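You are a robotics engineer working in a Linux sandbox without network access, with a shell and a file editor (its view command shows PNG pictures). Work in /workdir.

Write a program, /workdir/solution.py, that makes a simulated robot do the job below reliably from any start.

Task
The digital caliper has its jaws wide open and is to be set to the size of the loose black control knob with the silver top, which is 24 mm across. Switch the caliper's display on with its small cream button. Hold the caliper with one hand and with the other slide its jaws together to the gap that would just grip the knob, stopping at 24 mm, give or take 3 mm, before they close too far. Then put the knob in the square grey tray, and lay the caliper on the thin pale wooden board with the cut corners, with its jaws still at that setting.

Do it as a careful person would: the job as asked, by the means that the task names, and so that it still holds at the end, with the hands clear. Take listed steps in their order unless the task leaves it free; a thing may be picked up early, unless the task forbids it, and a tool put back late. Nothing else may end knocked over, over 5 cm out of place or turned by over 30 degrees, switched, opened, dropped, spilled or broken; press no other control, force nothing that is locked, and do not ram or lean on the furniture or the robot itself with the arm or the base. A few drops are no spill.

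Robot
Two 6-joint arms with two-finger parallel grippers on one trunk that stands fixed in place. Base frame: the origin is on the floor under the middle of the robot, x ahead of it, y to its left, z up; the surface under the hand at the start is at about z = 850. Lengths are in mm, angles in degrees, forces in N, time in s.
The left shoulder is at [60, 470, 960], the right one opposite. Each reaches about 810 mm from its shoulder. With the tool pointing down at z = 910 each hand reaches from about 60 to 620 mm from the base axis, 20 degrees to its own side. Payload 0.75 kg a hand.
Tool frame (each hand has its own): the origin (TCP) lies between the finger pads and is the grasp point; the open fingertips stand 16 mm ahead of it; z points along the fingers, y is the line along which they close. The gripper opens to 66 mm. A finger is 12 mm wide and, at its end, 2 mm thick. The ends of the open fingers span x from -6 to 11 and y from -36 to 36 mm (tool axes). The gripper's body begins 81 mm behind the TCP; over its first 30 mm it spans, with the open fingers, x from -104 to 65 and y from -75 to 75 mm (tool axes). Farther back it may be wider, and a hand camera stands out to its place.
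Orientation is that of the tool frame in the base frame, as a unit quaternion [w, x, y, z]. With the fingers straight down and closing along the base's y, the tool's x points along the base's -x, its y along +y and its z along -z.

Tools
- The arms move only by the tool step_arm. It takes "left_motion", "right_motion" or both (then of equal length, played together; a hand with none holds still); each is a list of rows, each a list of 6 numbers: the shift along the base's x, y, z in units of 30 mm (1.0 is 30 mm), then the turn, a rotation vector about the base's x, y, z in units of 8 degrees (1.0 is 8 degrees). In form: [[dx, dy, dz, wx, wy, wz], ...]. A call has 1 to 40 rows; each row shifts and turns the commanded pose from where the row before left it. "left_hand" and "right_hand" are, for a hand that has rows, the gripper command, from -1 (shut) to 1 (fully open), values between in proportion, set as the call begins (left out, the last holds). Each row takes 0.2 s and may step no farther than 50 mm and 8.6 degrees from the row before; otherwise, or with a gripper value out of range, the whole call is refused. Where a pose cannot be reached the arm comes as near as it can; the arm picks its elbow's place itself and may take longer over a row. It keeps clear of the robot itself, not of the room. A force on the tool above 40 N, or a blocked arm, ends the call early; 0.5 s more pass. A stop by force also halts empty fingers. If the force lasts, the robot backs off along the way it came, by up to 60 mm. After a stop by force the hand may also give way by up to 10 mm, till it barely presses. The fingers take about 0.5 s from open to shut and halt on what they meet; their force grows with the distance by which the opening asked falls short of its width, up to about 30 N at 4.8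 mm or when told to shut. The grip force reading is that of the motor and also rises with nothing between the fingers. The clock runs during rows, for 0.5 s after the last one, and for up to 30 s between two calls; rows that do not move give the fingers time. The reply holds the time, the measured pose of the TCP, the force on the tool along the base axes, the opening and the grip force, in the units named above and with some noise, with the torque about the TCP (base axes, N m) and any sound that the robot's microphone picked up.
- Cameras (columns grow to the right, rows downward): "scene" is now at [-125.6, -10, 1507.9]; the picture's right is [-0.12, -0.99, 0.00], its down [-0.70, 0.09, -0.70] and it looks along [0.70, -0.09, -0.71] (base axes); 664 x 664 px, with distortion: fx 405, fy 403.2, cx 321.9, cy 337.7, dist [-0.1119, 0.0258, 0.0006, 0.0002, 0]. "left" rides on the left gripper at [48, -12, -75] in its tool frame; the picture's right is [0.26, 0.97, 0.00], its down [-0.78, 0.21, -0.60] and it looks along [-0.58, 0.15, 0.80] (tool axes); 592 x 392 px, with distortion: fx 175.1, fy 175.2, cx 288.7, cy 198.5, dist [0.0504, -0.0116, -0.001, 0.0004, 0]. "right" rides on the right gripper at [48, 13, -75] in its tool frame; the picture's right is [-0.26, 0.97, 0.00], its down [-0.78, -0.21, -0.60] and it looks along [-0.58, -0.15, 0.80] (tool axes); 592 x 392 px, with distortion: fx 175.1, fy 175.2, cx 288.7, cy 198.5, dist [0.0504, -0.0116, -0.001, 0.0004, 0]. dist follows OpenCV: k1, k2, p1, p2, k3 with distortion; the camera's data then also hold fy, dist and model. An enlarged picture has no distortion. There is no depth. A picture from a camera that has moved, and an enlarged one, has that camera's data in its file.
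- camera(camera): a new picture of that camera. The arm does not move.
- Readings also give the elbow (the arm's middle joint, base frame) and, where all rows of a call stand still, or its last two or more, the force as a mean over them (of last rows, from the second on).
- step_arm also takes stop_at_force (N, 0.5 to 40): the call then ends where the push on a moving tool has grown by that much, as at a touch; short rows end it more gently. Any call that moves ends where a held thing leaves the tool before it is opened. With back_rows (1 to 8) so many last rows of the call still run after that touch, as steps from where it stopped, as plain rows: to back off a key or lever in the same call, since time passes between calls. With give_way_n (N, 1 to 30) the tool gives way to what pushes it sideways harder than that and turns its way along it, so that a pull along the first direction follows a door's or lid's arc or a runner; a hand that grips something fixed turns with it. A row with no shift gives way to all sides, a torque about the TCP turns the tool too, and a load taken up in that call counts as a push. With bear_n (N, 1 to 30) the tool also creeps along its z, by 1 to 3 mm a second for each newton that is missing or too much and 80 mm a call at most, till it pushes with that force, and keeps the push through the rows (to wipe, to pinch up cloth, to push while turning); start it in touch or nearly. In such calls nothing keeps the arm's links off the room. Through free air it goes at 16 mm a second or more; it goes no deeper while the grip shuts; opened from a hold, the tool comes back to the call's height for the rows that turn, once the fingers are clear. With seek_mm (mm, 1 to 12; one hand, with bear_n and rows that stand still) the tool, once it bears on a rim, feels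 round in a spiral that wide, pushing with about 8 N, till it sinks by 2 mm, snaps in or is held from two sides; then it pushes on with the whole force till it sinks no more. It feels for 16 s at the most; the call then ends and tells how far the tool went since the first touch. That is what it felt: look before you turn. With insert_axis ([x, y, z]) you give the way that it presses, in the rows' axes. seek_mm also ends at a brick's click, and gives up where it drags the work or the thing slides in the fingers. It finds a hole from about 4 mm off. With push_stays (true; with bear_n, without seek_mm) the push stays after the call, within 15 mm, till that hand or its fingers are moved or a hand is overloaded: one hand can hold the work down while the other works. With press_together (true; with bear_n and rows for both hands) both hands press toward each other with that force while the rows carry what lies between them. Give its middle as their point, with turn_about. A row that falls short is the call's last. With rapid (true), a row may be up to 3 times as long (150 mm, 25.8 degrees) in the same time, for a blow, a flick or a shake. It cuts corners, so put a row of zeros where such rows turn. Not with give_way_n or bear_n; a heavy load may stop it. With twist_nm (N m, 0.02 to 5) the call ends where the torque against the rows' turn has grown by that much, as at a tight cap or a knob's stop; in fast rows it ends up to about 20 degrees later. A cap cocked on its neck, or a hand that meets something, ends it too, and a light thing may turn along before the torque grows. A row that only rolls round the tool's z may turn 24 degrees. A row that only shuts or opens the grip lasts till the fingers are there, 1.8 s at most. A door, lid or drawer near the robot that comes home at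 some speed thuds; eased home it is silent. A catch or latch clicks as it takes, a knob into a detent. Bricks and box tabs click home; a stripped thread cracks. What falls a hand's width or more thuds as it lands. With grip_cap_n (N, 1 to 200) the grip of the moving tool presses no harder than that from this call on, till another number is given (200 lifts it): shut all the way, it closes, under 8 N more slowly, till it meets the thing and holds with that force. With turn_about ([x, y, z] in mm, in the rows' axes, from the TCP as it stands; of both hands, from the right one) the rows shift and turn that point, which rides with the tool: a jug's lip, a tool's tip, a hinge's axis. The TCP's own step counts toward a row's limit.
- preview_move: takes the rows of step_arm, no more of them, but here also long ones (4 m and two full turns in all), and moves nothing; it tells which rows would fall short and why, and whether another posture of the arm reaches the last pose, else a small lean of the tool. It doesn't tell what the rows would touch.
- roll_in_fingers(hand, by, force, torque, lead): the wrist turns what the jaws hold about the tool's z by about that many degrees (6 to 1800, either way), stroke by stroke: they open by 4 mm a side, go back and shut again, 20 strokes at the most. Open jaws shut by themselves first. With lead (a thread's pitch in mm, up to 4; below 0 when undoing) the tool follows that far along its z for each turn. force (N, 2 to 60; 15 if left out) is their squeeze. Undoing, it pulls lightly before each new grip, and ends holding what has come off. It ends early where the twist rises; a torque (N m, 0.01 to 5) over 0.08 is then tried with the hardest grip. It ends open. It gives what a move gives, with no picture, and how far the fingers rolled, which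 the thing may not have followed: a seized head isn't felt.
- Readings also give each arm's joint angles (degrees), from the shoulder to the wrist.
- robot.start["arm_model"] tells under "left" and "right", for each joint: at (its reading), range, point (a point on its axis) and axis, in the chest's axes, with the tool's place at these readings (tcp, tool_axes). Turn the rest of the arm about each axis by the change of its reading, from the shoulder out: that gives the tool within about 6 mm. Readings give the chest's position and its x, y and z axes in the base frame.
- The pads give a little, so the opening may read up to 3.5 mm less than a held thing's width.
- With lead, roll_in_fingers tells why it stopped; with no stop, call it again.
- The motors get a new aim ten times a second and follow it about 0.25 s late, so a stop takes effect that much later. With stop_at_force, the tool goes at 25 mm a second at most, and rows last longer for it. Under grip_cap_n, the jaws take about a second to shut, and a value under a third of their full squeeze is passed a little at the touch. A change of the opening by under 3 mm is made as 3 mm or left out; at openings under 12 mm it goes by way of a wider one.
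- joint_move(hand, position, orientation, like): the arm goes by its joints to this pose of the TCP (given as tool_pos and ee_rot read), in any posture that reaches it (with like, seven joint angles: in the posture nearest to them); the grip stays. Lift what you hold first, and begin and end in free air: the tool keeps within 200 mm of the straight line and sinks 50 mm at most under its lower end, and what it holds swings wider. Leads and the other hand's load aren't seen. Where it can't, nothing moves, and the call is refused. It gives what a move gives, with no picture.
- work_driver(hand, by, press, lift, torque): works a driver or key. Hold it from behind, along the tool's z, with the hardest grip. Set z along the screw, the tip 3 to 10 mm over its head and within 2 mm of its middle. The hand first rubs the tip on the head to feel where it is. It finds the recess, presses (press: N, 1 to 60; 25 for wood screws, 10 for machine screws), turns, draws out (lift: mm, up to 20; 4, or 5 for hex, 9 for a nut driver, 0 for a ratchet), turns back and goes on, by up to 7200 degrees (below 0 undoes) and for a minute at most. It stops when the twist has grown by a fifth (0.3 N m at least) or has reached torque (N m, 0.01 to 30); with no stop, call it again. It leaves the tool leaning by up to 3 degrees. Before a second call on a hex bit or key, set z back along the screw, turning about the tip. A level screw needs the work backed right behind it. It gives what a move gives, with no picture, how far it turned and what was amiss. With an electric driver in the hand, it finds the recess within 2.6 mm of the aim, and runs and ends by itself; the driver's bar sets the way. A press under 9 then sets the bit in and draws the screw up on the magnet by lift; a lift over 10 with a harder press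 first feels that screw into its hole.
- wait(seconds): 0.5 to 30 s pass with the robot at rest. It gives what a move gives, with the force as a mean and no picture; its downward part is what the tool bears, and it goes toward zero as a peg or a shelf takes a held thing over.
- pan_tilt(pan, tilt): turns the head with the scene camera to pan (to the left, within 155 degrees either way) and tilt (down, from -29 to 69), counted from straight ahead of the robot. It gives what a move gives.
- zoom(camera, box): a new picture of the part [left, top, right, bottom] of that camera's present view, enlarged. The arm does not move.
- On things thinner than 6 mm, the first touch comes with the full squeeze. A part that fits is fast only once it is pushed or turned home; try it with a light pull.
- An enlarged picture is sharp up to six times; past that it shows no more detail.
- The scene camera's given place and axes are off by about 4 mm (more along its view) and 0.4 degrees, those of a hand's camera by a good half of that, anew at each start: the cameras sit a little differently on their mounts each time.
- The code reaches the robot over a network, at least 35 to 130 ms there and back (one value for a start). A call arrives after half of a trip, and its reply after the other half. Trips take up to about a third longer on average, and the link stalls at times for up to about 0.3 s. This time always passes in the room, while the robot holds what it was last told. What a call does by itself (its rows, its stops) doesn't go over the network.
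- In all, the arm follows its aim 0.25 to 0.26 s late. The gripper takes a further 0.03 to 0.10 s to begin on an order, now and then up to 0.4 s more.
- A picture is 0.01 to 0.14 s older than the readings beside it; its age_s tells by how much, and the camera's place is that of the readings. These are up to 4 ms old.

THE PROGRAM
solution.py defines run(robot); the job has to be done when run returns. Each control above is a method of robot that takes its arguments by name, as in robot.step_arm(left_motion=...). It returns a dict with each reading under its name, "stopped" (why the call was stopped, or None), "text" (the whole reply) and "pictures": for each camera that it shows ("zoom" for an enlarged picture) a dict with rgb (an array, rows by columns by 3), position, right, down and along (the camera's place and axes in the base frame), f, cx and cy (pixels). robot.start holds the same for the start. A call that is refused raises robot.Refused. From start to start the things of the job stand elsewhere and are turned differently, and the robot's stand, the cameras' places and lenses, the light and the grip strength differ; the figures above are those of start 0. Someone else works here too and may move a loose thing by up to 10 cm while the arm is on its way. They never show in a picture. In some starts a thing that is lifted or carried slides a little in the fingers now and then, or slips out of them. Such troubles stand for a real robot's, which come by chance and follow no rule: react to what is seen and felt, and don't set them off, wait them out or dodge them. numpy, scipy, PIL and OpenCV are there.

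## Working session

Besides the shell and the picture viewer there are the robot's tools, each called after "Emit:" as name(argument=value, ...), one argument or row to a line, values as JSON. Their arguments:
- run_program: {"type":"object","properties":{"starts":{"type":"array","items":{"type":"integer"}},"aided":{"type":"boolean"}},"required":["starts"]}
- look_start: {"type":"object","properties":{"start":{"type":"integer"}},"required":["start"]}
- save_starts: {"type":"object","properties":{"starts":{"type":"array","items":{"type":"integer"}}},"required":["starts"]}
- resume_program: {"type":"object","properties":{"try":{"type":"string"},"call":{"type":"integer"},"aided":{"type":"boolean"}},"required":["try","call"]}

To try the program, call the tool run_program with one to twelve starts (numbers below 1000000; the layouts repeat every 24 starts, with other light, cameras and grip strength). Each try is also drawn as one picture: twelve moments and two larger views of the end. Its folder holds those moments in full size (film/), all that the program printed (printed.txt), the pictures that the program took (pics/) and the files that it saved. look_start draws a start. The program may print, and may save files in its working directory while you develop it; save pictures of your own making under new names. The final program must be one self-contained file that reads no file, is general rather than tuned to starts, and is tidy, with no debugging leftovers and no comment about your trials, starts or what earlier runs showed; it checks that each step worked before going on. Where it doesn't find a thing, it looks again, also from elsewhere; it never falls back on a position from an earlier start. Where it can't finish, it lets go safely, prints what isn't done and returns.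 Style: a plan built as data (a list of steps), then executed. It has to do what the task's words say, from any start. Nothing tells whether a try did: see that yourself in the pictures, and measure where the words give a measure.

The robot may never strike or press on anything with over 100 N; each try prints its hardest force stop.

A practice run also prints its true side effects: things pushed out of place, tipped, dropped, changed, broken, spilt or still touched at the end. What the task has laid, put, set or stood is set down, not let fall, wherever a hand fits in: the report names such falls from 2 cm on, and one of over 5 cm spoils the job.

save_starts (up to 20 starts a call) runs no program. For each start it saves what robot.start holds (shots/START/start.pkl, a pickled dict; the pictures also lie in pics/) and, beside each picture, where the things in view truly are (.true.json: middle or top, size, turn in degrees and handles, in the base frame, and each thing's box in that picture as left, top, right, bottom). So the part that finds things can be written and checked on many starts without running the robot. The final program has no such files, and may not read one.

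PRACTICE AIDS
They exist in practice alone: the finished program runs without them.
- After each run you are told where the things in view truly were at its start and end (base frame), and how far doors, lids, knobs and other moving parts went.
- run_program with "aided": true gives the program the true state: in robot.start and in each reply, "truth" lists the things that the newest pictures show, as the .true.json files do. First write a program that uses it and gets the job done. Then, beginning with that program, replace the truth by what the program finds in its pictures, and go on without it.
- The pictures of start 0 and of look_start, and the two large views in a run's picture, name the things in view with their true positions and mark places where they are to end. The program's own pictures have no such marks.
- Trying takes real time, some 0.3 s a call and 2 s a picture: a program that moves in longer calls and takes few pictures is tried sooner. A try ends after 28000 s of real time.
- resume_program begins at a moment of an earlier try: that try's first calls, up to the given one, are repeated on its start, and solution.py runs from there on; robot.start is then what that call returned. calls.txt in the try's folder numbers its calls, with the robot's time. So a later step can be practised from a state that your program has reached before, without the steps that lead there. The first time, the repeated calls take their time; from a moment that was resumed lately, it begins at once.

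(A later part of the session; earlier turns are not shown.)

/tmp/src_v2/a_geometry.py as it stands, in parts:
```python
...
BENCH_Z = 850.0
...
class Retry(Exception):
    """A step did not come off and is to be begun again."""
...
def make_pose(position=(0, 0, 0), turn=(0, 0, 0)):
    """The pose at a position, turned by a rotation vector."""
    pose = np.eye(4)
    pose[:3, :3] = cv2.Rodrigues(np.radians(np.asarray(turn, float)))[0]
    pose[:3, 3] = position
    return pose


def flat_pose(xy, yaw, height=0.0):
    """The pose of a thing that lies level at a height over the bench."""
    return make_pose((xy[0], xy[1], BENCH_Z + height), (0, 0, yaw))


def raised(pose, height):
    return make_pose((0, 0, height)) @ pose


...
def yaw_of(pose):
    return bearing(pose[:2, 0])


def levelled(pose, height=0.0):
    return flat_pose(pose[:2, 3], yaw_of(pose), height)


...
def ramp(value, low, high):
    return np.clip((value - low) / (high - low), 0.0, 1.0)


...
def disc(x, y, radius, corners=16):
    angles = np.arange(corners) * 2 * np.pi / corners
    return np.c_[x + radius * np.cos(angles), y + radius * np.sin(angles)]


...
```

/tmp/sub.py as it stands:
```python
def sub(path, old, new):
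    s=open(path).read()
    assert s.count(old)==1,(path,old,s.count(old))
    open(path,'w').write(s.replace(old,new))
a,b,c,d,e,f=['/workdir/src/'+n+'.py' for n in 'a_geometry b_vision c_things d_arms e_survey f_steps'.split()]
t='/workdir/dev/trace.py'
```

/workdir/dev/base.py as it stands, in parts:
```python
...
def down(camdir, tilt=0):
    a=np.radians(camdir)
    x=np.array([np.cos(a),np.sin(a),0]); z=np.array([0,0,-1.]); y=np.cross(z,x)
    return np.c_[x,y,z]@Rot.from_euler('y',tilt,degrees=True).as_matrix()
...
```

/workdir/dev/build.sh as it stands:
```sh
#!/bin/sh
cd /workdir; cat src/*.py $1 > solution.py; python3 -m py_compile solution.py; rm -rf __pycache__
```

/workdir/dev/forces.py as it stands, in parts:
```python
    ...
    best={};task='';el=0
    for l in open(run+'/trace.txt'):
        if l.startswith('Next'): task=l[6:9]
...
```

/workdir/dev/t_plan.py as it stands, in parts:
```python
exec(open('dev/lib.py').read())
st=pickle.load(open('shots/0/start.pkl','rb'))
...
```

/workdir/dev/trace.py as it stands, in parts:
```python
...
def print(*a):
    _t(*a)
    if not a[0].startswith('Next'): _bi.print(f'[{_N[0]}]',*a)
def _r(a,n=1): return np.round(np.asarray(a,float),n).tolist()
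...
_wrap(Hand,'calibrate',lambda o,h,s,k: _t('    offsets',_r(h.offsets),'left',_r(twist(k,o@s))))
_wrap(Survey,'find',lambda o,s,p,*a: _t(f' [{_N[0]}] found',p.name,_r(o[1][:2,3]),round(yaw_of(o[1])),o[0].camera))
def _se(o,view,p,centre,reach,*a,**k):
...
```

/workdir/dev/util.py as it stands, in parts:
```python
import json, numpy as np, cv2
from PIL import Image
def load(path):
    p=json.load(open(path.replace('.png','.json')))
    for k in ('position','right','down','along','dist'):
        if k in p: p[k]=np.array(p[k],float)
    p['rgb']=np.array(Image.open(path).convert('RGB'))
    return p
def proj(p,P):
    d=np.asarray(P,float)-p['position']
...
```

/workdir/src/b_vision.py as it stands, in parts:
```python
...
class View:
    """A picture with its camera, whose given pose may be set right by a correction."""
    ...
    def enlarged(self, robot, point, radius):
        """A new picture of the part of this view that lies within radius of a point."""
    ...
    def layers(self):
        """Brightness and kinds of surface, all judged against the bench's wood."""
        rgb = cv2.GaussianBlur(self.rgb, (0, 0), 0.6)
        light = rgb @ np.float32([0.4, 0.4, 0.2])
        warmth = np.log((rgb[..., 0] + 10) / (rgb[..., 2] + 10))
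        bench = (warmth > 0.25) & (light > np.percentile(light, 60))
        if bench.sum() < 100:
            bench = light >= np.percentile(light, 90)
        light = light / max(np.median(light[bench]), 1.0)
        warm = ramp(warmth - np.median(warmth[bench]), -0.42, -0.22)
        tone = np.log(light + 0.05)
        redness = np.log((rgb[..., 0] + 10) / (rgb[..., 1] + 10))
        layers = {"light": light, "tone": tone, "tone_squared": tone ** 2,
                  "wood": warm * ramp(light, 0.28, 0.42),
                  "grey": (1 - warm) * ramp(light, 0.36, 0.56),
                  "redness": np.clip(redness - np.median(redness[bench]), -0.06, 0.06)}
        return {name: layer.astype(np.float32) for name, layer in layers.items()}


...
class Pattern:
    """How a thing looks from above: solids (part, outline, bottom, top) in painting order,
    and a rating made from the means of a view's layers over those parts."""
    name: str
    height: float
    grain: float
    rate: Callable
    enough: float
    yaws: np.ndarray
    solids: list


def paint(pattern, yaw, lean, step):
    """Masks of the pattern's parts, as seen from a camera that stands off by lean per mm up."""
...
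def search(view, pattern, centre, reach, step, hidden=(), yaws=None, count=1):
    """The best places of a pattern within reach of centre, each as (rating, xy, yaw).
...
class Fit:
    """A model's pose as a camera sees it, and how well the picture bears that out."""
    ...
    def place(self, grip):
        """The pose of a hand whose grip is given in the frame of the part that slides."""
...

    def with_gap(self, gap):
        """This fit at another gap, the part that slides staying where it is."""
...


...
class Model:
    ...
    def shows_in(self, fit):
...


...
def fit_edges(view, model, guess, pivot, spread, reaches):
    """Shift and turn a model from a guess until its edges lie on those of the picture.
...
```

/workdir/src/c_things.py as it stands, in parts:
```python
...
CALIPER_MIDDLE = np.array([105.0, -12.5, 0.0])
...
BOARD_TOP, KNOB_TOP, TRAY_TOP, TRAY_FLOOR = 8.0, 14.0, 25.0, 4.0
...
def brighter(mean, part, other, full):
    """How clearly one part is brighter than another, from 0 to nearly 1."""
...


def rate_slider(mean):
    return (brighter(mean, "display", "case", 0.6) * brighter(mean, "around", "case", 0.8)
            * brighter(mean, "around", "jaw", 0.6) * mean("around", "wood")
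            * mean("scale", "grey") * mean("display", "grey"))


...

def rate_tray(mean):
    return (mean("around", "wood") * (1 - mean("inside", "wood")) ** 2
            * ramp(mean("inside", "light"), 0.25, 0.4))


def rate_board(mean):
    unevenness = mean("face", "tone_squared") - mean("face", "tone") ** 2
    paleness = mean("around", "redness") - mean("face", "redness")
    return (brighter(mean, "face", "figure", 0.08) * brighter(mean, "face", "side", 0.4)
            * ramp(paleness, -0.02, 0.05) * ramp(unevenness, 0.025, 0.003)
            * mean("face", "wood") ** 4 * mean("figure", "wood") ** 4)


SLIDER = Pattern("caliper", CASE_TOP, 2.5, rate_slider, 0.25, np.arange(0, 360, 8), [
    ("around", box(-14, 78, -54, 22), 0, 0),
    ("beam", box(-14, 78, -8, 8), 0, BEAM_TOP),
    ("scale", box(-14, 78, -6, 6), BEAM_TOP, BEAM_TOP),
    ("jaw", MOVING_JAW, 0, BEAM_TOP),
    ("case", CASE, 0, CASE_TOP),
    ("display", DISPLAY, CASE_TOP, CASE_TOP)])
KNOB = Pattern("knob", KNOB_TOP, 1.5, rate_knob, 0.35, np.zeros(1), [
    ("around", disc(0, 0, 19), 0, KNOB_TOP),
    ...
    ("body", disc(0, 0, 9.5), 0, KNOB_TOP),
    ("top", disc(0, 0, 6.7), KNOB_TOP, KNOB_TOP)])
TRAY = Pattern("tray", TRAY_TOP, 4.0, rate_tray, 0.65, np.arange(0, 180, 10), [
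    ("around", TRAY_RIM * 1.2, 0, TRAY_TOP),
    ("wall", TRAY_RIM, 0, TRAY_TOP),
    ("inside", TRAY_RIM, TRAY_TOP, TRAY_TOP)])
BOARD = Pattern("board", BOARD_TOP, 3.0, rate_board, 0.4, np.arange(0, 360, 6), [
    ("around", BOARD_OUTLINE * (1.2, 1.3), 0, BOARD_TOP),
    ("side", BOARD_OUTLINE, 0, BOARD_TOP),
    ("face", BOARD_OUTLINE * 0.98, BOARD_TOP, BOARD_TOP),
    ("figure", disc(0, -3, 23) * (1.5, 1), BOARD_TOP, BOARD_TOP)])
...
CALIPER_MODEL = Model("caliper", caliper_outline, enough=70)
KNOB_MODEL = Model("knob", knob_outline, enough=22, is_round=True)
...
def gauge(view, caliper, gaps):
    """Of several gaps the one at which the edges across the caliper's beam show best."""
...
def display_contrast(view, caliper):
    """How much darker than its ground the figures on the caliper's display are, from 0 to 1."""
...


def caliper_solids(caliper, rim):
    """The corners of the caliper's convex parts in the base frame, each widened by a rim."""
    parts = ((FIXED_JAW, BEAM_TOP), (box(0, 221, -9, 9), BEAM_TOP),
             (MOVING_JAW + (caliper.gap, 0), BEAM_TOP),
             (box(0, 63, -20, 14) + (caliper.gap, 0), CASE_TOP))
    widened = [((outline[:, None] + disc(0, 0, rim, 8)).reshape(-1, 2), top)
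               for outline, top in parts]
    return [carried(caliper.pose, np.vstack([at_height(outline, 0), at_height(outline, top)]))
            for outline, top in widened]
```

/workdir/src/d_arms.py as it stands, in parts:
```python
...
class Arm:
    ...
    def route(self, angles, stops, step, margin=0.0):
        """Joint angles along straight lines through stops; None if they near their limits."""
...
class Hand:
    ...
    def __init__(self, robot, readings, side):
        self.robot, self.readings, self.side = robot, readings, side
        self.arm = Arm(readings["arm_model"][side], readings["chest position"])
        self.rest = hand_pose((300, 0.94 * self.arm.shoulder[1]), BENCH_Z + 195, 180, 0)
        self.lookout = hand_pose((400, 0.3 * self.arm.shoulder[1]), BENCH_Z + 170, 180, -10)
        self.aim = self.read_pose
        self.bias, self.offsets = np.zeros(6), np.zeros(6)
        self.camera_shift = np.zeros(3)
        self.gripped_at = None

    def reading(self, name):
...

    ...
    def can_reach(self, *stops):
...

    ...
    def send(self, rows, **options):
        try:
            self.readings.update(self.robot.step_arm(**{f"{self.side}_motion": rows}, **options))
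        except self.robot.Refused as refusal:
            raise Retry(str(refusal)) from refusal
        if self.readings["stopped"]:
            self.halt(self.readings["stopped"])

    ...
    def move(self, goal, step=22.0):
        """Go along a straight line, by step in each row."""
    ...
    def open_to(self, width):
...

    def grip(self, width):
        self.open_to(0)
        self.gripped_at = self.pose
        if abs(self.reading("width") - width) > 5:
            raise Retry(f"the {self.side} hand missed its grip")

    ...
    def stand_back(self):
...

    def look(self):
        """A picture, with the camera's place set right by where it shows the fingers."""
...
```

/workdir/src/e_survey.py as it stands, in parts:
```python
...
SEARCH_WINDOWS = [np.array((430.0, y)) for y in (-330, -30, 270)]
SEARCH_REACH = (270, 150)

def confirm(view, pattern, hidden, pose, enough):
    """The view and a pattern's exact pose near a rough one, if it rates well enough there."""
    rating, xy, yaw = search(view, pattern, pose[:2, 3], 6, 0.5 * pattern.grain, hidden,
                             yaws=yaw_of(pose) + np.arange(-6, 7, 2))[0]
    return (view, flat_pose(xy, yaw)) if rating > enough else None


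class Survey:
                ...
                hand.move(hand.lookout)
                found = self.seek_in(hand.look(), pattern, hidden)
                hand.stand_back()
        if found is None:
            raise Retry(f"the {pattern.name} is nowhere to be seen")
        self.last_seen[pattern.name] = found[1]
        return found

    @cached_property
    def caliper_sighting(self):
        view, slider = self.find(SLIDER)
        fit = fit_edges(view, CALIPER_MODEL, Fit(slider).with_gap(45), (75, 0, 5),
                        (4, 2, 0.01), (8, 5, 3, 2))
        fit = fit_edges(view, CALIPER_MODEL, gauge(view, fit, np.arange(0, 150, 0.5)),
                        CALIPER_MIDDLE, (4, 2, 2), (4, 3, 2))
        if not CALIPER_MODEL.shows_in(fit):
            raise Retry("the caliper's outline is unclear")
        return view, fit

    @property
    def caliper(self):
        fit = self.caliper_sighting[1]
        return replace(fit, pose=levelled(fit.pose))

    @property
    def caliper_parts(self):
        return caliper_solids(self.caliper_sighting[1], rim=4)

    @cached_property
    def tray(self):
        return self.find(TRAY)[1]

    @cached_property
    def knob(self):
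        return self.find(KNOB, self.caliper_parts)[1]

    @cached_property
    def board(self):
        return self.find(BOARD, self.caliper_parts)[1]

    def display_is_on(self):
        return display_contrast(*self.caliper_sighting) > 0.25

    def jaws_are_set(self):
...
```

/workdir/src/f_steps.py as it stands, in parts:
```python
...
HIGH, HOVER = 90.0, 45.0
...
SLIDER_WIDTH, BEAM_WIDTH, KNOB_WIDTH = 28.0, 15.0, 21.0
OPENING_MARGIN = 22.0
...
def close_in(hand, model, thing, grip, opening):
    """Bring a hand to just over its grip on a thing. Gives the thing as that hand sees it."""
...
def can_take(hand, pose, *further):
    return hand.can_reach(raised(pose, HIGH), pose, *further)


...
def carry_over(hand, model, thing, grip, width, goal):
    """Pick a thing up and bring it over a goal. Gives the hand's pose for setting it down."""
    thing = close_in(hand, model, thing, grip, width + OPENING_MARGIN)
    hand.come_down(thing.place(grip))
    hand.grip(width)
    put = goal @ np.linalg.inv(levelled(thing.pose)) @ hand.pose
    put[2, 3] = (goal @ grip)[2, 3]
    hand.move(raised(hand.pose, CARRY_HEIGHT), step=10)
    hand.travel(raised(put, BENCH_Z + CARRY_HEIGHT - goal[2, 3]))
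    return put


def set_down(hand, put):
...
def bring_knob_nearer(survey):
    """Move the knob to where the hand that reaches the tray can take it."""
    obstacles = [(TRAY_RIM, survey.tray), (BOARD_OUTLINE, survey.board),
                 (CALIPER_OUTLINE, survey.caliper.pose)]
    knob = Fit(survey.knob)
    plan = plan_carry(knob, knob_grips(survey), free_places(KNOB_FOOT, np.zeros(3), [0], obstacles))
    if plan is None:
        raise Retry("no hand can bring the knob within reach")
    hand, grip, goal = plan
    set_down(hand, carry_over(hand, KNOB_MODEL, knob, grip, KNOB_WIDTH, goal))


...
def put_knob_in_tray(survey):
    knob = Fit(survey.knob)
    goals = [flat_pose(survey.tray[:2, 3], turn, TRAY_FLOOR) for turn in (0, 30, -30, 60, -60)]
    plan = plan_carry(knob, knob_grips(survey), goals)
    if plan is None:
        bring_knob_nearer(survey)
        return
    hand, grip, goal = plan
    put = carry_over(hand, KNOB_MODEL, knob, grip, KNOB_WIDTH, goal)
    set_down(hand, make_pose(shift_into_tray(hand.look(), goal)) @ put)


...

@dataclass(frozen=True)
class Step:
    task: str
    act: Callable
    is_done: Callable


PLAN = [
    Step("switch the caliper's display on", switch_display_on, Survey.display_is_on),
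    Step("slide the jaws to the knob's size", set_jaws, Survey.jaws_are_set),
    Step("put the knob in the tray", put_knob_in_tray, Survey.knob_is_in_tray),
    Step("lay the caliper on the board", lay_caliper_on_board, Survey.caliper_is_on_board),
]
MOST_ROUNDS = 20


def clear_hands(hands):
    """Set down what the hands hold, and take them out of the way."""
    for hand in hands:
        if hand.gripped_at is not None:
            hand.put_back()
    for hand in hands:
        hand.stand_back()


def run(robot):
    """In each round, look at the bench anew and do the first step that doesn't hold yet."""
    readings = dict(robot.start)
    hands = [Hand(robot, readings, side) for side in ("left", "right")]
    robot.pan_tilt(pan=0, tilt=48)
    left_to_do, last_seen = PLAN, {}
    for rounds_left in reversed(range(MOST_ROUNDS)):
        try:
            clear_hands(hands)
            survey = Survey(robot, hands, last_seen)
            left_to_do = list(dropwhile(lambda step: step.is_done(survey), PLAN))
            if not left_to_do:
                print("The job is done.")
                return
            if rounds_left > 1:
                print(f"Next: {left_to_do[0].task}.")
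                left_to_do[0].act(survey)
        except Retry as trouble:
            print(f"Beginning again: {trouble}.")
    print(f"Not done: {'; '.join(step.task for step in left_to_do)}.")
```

```bash
cd /workdir; cat > /tmp/top.py <<'E'
exec(open('dev/lib.py').read())
def rate_t(mean):
    return brighter(mean,"around","body",0.7)*ramp(mean("body","light"),0.42,0.28)*ramp(mean("around","tone_squared")-mean("around","tone")**2,0.3,0.1)
T=Pattern("knob",12,1.5,rate_t,0.6,np.zeros(1),[("around",disc(0,0,22),0,12),("edge",disc(0,0,13),0,14),("body",disc(0,0,8),2,12)])
for f,c in [('runs/020_start24/pics/055_zoom.png',(478,200)),('runs/020_start34/pics/048_zoom.png',(484,250))]:
    v=View(load(f),'scene')
    print(f,[(round(r,2),xy.round().tolist()) for r,xy,_ in search(v,T,np.array(c,float),150,1.5,count=3)])
for run in sorted(glob.glob('runs/01[3458]_start*')):
    tr=open(run+'/trace.txt').read()
    m=re.search(r'found knob \[([-\d.]+), ([-\d.]+)\]',tr)
    if not m: continue
    xy0=np.array([float(m[1]),float(m[2])])
    best=None
    for f in sorted(glob.glob(run+'/pics/*_zoom.png')):
        p=json.load(open(f.replace('.png','.json')))
        d=np.r_[xy0,850]-p['position']; u=np.array([d@p['right'],d@p['down']])/(d@p['along'])*p['f']+(p['cx'],p['cy'])
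        if np.abs(u-332).max()<15: best=f;break
    if not best: continue
    v=View(load(best),'scene')
    print(run[5:],xy0,[(round(r,2),(xy-xy0).round().tolist()) for r,xy,_ in search(v,T,xy0,160,1.5,count=3) if r>0.1])
E
python3 /tmp/top.py
```

```text
runs/020_start24/pics/055_zoom.png [(0.89, [494.0, 168.0]), (0.43, [529.0, 248.0]), (0.32, [530.0, 162.0])]
runs/020_start34/pics/048_zoom.png [(0.9, [474.0, 160.0]), (0.44, [552.0, 271.0]), (0.22, [476.0, 307.0])]
013_start10 [454.6 155.1] [(0.62, [-8.0, -3.0]), (0.53, [93.0, 117.0]), (0.36, [20.0, 153.0])]
013_start11 [501.1  89.1] [(0.69, [-8.0, -2.0]), (0.53, [94.0, 152.0]), (0.45, [106.0, 74.0])]
013_start12 [460.8  83.8] [(0.68, [-9.0, 0.0]), (0.37, [61.0, 86.0]), (0.24, [-40.0, 83.0])]
013_start4 [497.5  96. ] [(0.57, [-8.0, -3.0]), (0.51, [98.0, 144.0]), (0.43, [110.0, 66.0])]
013_start5 [458.5 143.1] [(0.57, [-8.0, -3.0]), (0.47, [57.0, 152.0]), (0.39, [69.0, 74.0])]
013_start6 [452.5 140.8] [(0.58, [-9.0, -3.0]), (0.55, [123.0, 128.0]), (0.37, [-104.0, -152.0])]
013_start7 [511.6  79.5] [(0.6, [-9.0, -2.0]), (0.35, [-6.0, 158.0]), (0.34, [104.0, 88.0])]
014_start13 [452.5  95.1] [(0.53, [-9.0, -3.0]), (0.47, [66.0, 144.0]), (0.19, [0.0, 158.0])]
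014_start15 [497.5  61.5] [(0.5, [-8.0, -2.0]), (0.43, [78.0, -6.0]), (0.42, [44.0, 70.0])]
014_start16 [463.6  48. ] [(0.4, [-8.0, -2.0]), (0.39, [98.0, 123.0]), (0.26, [-142.0, -51.0])]
014_start17 [448.   84.8] [(0.55, [-8.0, -2.0]), (0.43, [82.0, 122.0]), (0.21, [32.0, 159.0])]
014_start4 [497.5  96. ] [(0.57, [-8.0, -3.0]), (0.51, [98.0, 144.0]), (0.43, [110.0, 66.0])]
014_start9 [501.2 116.1] [(0.48, [-8.0, -3.0]), (0.45, [45.0, 80.0]), (0.42, [71.0, 0.0])]
015_start18 [443.5  80.1] [(0.54, [-9.0, 0.0]), (0.46, [153.0, 153.0]), (0.27, [30.0, 90.0])]
015_start19 [454.6  44.2] [(0.51, [111.0, 138.0]), (0.47, [-8.0, -2.0]), (0.34, [111.0, 60.0])]
015_start20 [456.2  45.6] [(0.51, [-8.0, -2.0]), (0.46, [95.0, 154.0]), (0.4, [107.0, 66.0])]
015_start21 [458.5  80.1] [(0.51, [-9.0, 0.0]), (0.41, [159.0, 80.0]), (0.39, [33.0, 123.0])]
015_start22 [451.   88.5] [(0.56, [-9.0, -2.0]), (0.5, [120.0, 148.0]), (0.2, [4.0, 76.0])]
015_start23 [454.6  94.5] [(0.54, [-8.0, -3.0]), (0.48, [94.0, 124.0]), (0.28, [88.0, 48.0])]
018_start17 [448.   84.6] [(0.54, [-8.0, -2.0]), (0.43, [84.0, 122.0]), (0.21, [32.0, 159.0])]
018_start19 [454.6  44.2] [(0.51, [111.0, 138.0]), (0.46, [-8.0, -2.0]), (0.34, [111.0, 60.0])]
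018_start24 [449.5 101.1] [(0.48, [80.0, 147.0]), (0.45, [-8.0, -3.0]), (0.32, [81.0, 60.0])]
018_start25 [445.6  89.8] [(0.4, [-6.0, -3.0]), (0.33, [42.0, 18.0]), (0.33, [159.0, 75.0])]
018_start27 [448.6  49.2] [(0.42, [86.0, 120.0]), (0.41, [-8.0, -2.0]), (0.19, [-102.0, -27.0])]
018_start30 [450.1 144.6] [(0.57, [-9.0, -3.0]), (0.53, [123.0, 128.0]), (0.3, [-66.0, -64.0])]
018_start34 [457.6 152.7] [(0.47, [93.0, 118.0]), (0.45, [-8.0, -3.0]), (0.25, [20.0, 153.0])]
018_start38 [502.6 103.4] [(0.61, [-8.0, -3.0]), (0.55, [38.0, -3.0]), (0.5, [134.0, 87.0])]
```

```bash
cd /workdir; cp -r src /tmp/src_v3; python3 dev/t_plan.py > /tmp/plan_before.txt; python3 - <<'E'
exec(open('/tmp/sub.py').read())
sub(b,'''    and a rating made from the means of a view's layers over those parts."""''','''    and a rating made from the means of a view's layers over those parts. A thing that may
    fall over has a second pattern for that."""''')
sub(b,'''    solids: list

''','''    solids: list
    toppled: "Pattern | None" = None

''')
sub(c,'''def rate_slider(mean):''','''def unevenness(mean, part):
    return mean(part, "tone_squared") - mean(part, "tone") ** 2


def rate_slider(mean):''')
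sub(c,'''def rate_tray(mean):''','''def rate_toppled_knob(mean):
    return (brighter(mean, "around", "body", 0.7) * ramp(mean("body", "light"), 0.42, 0.28)
            * ramp(unevenness(mean, "around"), 0.3, 0.1))


def rate_tray(mean):''')
sub(c,'''    unevenness = mean("face", "tone_squared") - mean("face", "tone") ** 2
''','')
sub(c,'ramp(unevenness, 0.025, 0.003)','ramp(unevenness(mean, "face"), 0.025, 0.003)')
sub(c,'''KNOB = Pattern("knob", KNOB_TOP, 1.5, rate_knob, 0.35, np.zeros(1), [''','''TOPPLED_KNOB = Pattern("knob", 12, 1.5, rate_toppled_knob, 0.72, np.zeros(1), [
    ("around", disc(0, 0, 22), 0, 12),
    ("fringe", disc(0, 0, 13), 0, 14),
    ("body", disc(0, 0, 8), 2, 12)])
KNOB = Pattern("knob", KNOB_TOP, 1.5, rate_knob, 0.42, np.zeros(1), [''')
sub(c,'''KNOB_TOP, KNOB_TOP)])''','''KNOB_TOP, KNOB_TOP)], TOPPLED_KNOB)''')

s=open(e).read()
i=s.index('def confirm'); j=s.index('    @cached_property\n    def caliper_sighting')
s=s[:i]+'''@dataclass
class Sighting:
    view: View
    pattern: Pattern
    pose: np.ndarray


def confirm(view, pattern, hidden, pose, enough):
    """The exact sighting of a pattern near a rough pose, if it rates well enough there."""
    rating, xy, yaw = search(view, pattern, pose[:2, 3], 6, 0.5 * pattern.grain, hidden,
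                             yaws=yaw_of(pose) + np.arange(-6, 7, 2))[0]
    return Sighting(view, pattern, flat_pose(xy, yaw)) if rating > enough else None


def seek_near(view, pattern, hidden, centre, reach):
    _, xy, yaw = search(view, pattern, centre, reach, 0.6 * pattern.grain, hidden)[0]
    return confirm(view, pattern, hidden, flat_pose(xy, yaw), pattern.enough)


class Survey:
    """Where the things lie while both hands stand back; each is sought when first asked for."""

    def __init__(self, robot, hands, last_seen):
        self.robot, self.hands, self.last_seen = robot, hands, last_seen
        self.overview = View(robot.camera(camera="scene")["pictures"]["scene"], "scene")

    def seek_in(self, view, pattern, hidden):
        """Search the bench in a view, and enlarge the likeliest places one by one."""
        places = [place for centre in SEARCH_WINDOWS for place in
                  search(view, pattern, centre, SEARCH_REACH, pattern.grain, hidden, count=2)]
        for _, xy, _ in sorted(places, key=lambda place: -place[0])[:4]:
            close = view.enlarged(self.robot, np.r_[xy, BENCH_Z], 190)
            if found := seek_near(close, pattern, hidden, xy, 25):
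                return found
        return None

    def seek_where_last_seen(self, pattern, hidden):
        """A thing may have fallen over near its last place, or be half hidden in it."""
        pose = self.last_seen.get(pattern.name)
        if pose is None:
            return None
        close = self.overview.enlarged(self.robot, pose[:3, 3], 220)
        return (pattern.toppled and seek_near(close, pattern.toppled, hidden, pose[:2, 3], 180)
                or confirm(close, pattern, hidden, pose, pattern.enough / 3))

    def seek_with_hands(self, pattern, hidden):
        for hand in self.hands:
            hand.move(hand.lookout)
            found = self.seek_in(hand.look(), pattern, hidden)
            hand.stand_back()
            if found:
                return found
        return None

    def find(self, pattern, hidden=()):
        found = (self.seek_in(self.overview, pattern, hidden)
                 or self.seek_where_last_seen(pattern, hidden)
                 or self.seek_with_hands(pattern, hidden))
        if found is None:
            raise Retry(f"the {pattern.name} is nowhere to be seen")
        self.last_seen[pattern.name] = found.pose
        return found

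'''+s[j:]
open(e,'w').write(s)
sub(e,'''        view, slider = self.find(SLIDER)
        fit = fit_edges(view, CALIPER_MODEL, Fit(slider).with_gap(45), (75, 0, 5),
                        (4, 2, 0.01), (8, 5, 3, 2))
        fit = fit_edges(view, CALIPER_MODEL, gauge(view, fit, np.arange(0, 150, 0.5)),
                        CALIPER_MIDDLE, (4, 2, 2), (4, 3, 2))
        if not CALIPER_MODEL.shows_in(fit):
            raise Retry("the caliper's outline is unclear")
        return view, fit

    @property
    def caliper(self):
        fit = self.caliper_sighting[1]
        return replace(fit, pose=levelled(fit.pose))

    @property
    def caliper_parts(self):
        return caliper_solids(self.caliper_sighting[1], rim=4)

    @cached_property
    def tray(self):
        return self.find(TRAY)[1]

    @cached_property
    def knob(self):
        return self.find(KNOB, self.caliper_parts)[1]

    @cached_property
    def board(self):
        return self.find(BOARD, self.caliper_parts)[1]

    def display_is_on(self):
        return display_contrast(*self.caliper_sighting) > 0.25
''','''        return self.find(SLIDER)

    @cached_property
    def caliper_fit(self):
        view, slider = self.slider_sighting.view, Fit(self.slider_sighting.pose)
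        fit = fit_edges(view, CALIPER_MODEL, slider.with_gap(45), (75, 0, 5),
                        (4, 2, 0.01), (8, 5, 3, 2))
        fit = fit_edges(view, CALIPER_MODEL, gauge(view, fit, np.arange(0, 150, 0.5)),
                        CALIPER_MIDDLE, (4, 2, 2), (4, 3, 2))
        if not CALIPER_MODEL.shows_in(fit):
            raise Retry("the caliper's outline is unclear")
        return fit

    @property
    def caliper(self):
        return replace(self.caliper_fit, pose=levelled(self.caliper_fit.pose))

    @cached_property
    def knob_sighting(self):
        return self.find(KNOB, caliper_solids(self.caliper_fit))

    @property
    def knob(self):
        return self.knob_sighting.pose

    @property
    def knob_model(self):
        """The model of the knob's edges; there is none for a knob that has fallen over."""
        return KNOB_MODEL if self.knob_sighting.pattern is KNOB else None

    @cached_property
    def tray(self):
        return self.find(TRAY).pose

    @cached_property
    def board(self):
        return self.find(BOARD, caliper_solids(self.caliper_fit)).pose

    def display_is_on(self):
        return display_contrast(self.slider_sighting.view, self.caliper_fit) > 0.25
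''')
sub(e,'def caliper_sighting(self):','def slider_sighting(self):')
sub(c,'def caliper_solids(caliper, rim):','def caliper_solids(caliper, rim=4):')

sub(d,'''        try:
            self.readings.update(self.robot.step_arm(**{f"{self.side}_motion": rows}, **options))
        except self.robot.Refused as refusal:
            raise Retry(str(refusal)) from refusal
''','''        self.readings.update(self.robot.step_arm(**{f"{self.side}_motion": rows}, **options))
''')
sub(f,'except Retry as trouble:','except (Retry, robot.Refused) as trouble:')
sub(d,'''        if abs(self.reading("width") - width) > 5:''','''        if not 0.55 * width < self.reading("width") < width + 5:''')
sub(f,'''    return hand.can_reach(raised(pose, HIGH), pose, *further)''','''    """Whether a hand can go down to a pose, on through further ones, and back to its rest."""
    return hand.can_reach(raised(pose, HIGH), pose, *further, hand.rest)''')
sub(f,'''    """Pick a thing up and bring it over a goal. Gives the hand's pose for setting it down."""
    thing = close_in(hand, model, thing, grip, width + OPENING_MARGIN)
''','''    """Pick a thing up and bring it over a goal. Gives the hand's pose for setting it down.
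    With no model to close in on, the hand goes by where the head saw the thing."""
    if model:
        thing = close_in(hand, model, thing, grip, width + OPENING_MARGIN)
    else:
        hand.move(raised(thing.place(grip), HIGH))
        hand.open_to(width + OPENING_MARGIN)
        hand.move(raised(thing.place(grip), 20), step=12)
''')
sub(f,'set_down(hand, carry_over(hand, KNOB_MODEL, knob,','set_down(hand, carry_over(hand, survey.knob_model, knob,')
sub(f,'put = carry_over(hand, KNOB_MODEL, knob,','put = carry_over(hand, survey.knob_model, knob,')
sub(t,'''_r(o[1][:2,3]),round(yaw_of(o[1])),o[0].camera))''','''_r(o.pose[:2,3]),round(yaw_of(o.pose)),o.view.camera,'toppled' if o.pattern is TOPPLED_KNOB else ''))''')
E
python3 dev/t_plan.py > /tmp/plan_after.txt; diff <(awk '{NF--};1' /tmp/plan_before.txt) <(awk '{NF--};1' /tmp/plan_after.txt); cat /tmp/plan_after.txt | cut -c1-170
```

```text
left [  7. -21. 112.   0.  90.   7.] True
right [  7. -21. 112.   0.  90.   7.] True
0 slide right | knob ('left', 8, -15, 0, 13) | cal ('right', 30, 0, [0], 'askew', 45, 'swing', -26, 'over', 0, array([-8., -9.])) 1.0
1 slide right | knob ('left', 30, 0, 0, 13) | cal ('right', 30, 0, [0], 'askew', 45, 'swing', -36, 'over', 8, array([-17., -15.])) 1.1
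2 slide right | knob ('left', 30, 15, 0, 15) | cal ('right', 30, 0, [0], 'askew', 0, 'swing', -31, 'over', 7, array([-9., -9.])) 1.0
3 slide right | knob ('left', 8, -30, 0, 12) | cal ('right', 30, 0, [0], 'askew', -30, 'swing', 44, 'over', 7, array([  4., -12.])) 1.1
4 slide right | knob ('left', 20, -30, 0, 12) | cal ('right', 30, 0, [0], 'askew', -30, 'swing', 27, 'over', -7, array([  3., -12.])) 2.1
5 slide right | knob ('left', 20, 0, 0, 11) | cal ('right', 30, 0, [0], 'askew', 45, 'swing', -35, 'over', 9, array([-9., -8.])) 2.1
6 slide None | knob ('left', 30, 0, 0, 28) | cal ('right', 35, 180, [2], 'askew', -15, 'swing', 63, 'over', 4, array([12., 18.])) 2.0
7 slide right | knob ('left', 30, 0, 0, 24) | cal ('right', 30, 0, [0], 'askew', 0, 'swing', -4, 'over', -4, array([ -6., -11.])) 1.2
8 slide right | knob ('left', 30, 0, 0, 20) | cal ('right', 30, 0, [1], 'askew', -60, 'swing', 20, 'over', 4, array([  3., -12.])) 1.1
9 slide right | knob ('left', 30, 0, 0, 33) | cal ('right', 30, 0, [0], 'askew', 0, 'swing', -21, 'over', 1, array([ -7., -10.])) 1.8
10 slide right | knob ('left', 8, -30, 0, 10) | cal ('right', 20, 0, [0], 'askew', 45, 'swing', -37, 'over', 5, array([-16., -16.])) 1.6
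11 slide right | knob ('left', 30, 60, 0, 15) | cal ('right', 30, 0, [0], 'askew', -15, 'swing', 31, 'over', -20, array([ -0., -12.])) 1.8
12 slide right | knob ('left', 30, 0, 0, 27) | cal ('right', 30, 0, [0], 'askew', 45, 'swing', -44, 'over', 10, array([-17., -14.])) 1.8
13 slide right | knob ('left', 8, -15, 0, 13) | cal ('right', 30, 0, [0], 'askew', -30, 'swing', 34, 'over', 5, array([  4., -12.])) 1.4
14 slide None | knob ('left', 30, 0, 0, 12) | cal ('right', 20, 0, [0], 'askew', 15, 'swing', -16, 'over', 4, array([-17., -14.])) 1.0
15 slide right | knob ('left', 30, 0, 0, 33) | cal ('right', 30, 0, [0], 'askew', -30, 'swing', 12, 'over', -5, array([  1., -12.])) 1.3
16 slide right | knob ('left', 8, -30, 0, 14) | cal ('right', 30, 0, [0], 'askew', 15, 'swing', -50, 'over', 5, array([-14., -17.])) 1.1
17 slide right | knob ('left', 30, -45, 0, 12) | cal ('right', 30, 0, [0], 'askew', -45, 'swing', 38, 'over', 11, array([-2., -2.])) 1.1
18 slide right | knob ('left', 30, 0, 0, 44) | cal ('right', 30, 0, [0], 'askew', 0, 'swing', -17, 'over', -2, array([ -6., -11.])) 1.1
19 slide right | knob ('left', 20, 0, 0, 11) | cal ('right', 30, 0, [0], 'askew', 30, 'swing', -23, 'over', 0, array([ -7., -10.])) 1.0
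20 slide right | knob ('left', 20, -15, 0, 11) | cal ('right', 30, 0, [0], 'askew', -45, 'swing', 41, 'over', 5, array([-2., -2.])) 1.0
21 slide right | knob ('left', 30, 0, 0, 41) | cal ('right', 30, 0, [0], 'askew', 0, 'swing', -11, 'over', -7, array([ -5., -11.])) 1.1
22 slide right | knob ('left', 20, 0, 0, 28) | cal ('right', 20, 0, [0], 'askew', 30, 'swing', -39, 'over', 8, array([-15., -16.])) 1.1
23 slide right | knob ('left', 8, -30, 0, 12) | cal ('right', 30, 0, [0], 'askew', 15, 'swing', -43, 'over', 3, array([-17., -14.])) 1.3
```

```bash
cd /workdir; python3 - <<'E'
exec(open('/tmp/sub.py').read())
sub(c,'''def caliper_solids(caliper, rim=4):
    """The corners of the caliper's convex parts in the base frame, each widened by a rim."""''','''def caliper_solids(caliper):
    """The corners of the caliper's convex parts in the base frame, each a little widened."""''')
sub(c,'disc(0, 0, rim, 8)','disc(0, 0, 4, 8)')
E
cat > dev/drop.py <<'E'
# ---- development: drop the knob once, tilted
_dropped=[]
_co=carry_over
def carry_over(hand, *a):
    put=_co(hand,*a)
    if a[-2]!=KNOB_WIDTH or _dropped: return put
    _dropped.append(1)
    mode=int(hand.robot.start['left_tool_pos'][0]*10)%4
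    back=hand.gripped_at[:3,3]-hand.pose[:3,3]; back[2]=0
    share=(0,0.5,1.0,0.8)[mode]; tilt=(60,0,60,75)[mode]
    if mode==1: share=53/np.linalg.norm(back)
    _bi.print('drop mode',mode)
    before=hand.pose
    g=make_pose(back*share)@hand.pose@make_pose(turn=(0,tilt,0))
    if hand.arm.route(hand.angles,[g],80,15) is None: g=make_pose(back*share)@hand.pose@make_pose(turn=(0,-35,0))
    hand.move(g,step=10)
    hand.open_to(40)
    hand.move(raised(before,20),step=10)
    hand.gripped_at=None
    raise Retry('dropped on purpose')
_near=[]
def _knob_step(survey):
    if int(survey.robot.start['left_tool_pos'][0]*10)%4==2 and not _near:
        _near.append(1); _dropped.append(1); _bi.print('nearer'); return bring_knob_nearer(survey)
    put_knob_in_tray(survey)
PLAN=[replace(PLAN[2],act=_knob_step)]; MOST_ROUNDS=6
E
python3 - <<'E'
import pickle,glob
for s in range(28):
    st=pickle.load(open(f'/workdir/shots/{s}/start.pkl','rb')); print(s,int(st['left_tool_pos'][0]*10)%4,end='; ')
E
grep -h 'drop mode' runs/020*/printed.txt; dev/build.sh "dev/trace.py dev/drop.py"
```

```text
0 2; 1 3; 2 0; 3 2; 4 0; 5 2; 6 1; 7 2; 8 3; 9 2; 10 2; 11 1; 12 1; 13 0; 14 0; 15 1; 16 3; 17 2; 18 0; 19 3; 20 1; 21 3; 22 3; 23 2; 24 0; 25 2; 26 0; 27 1; drop mode 0
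drop mode 3
drop mode 1
```

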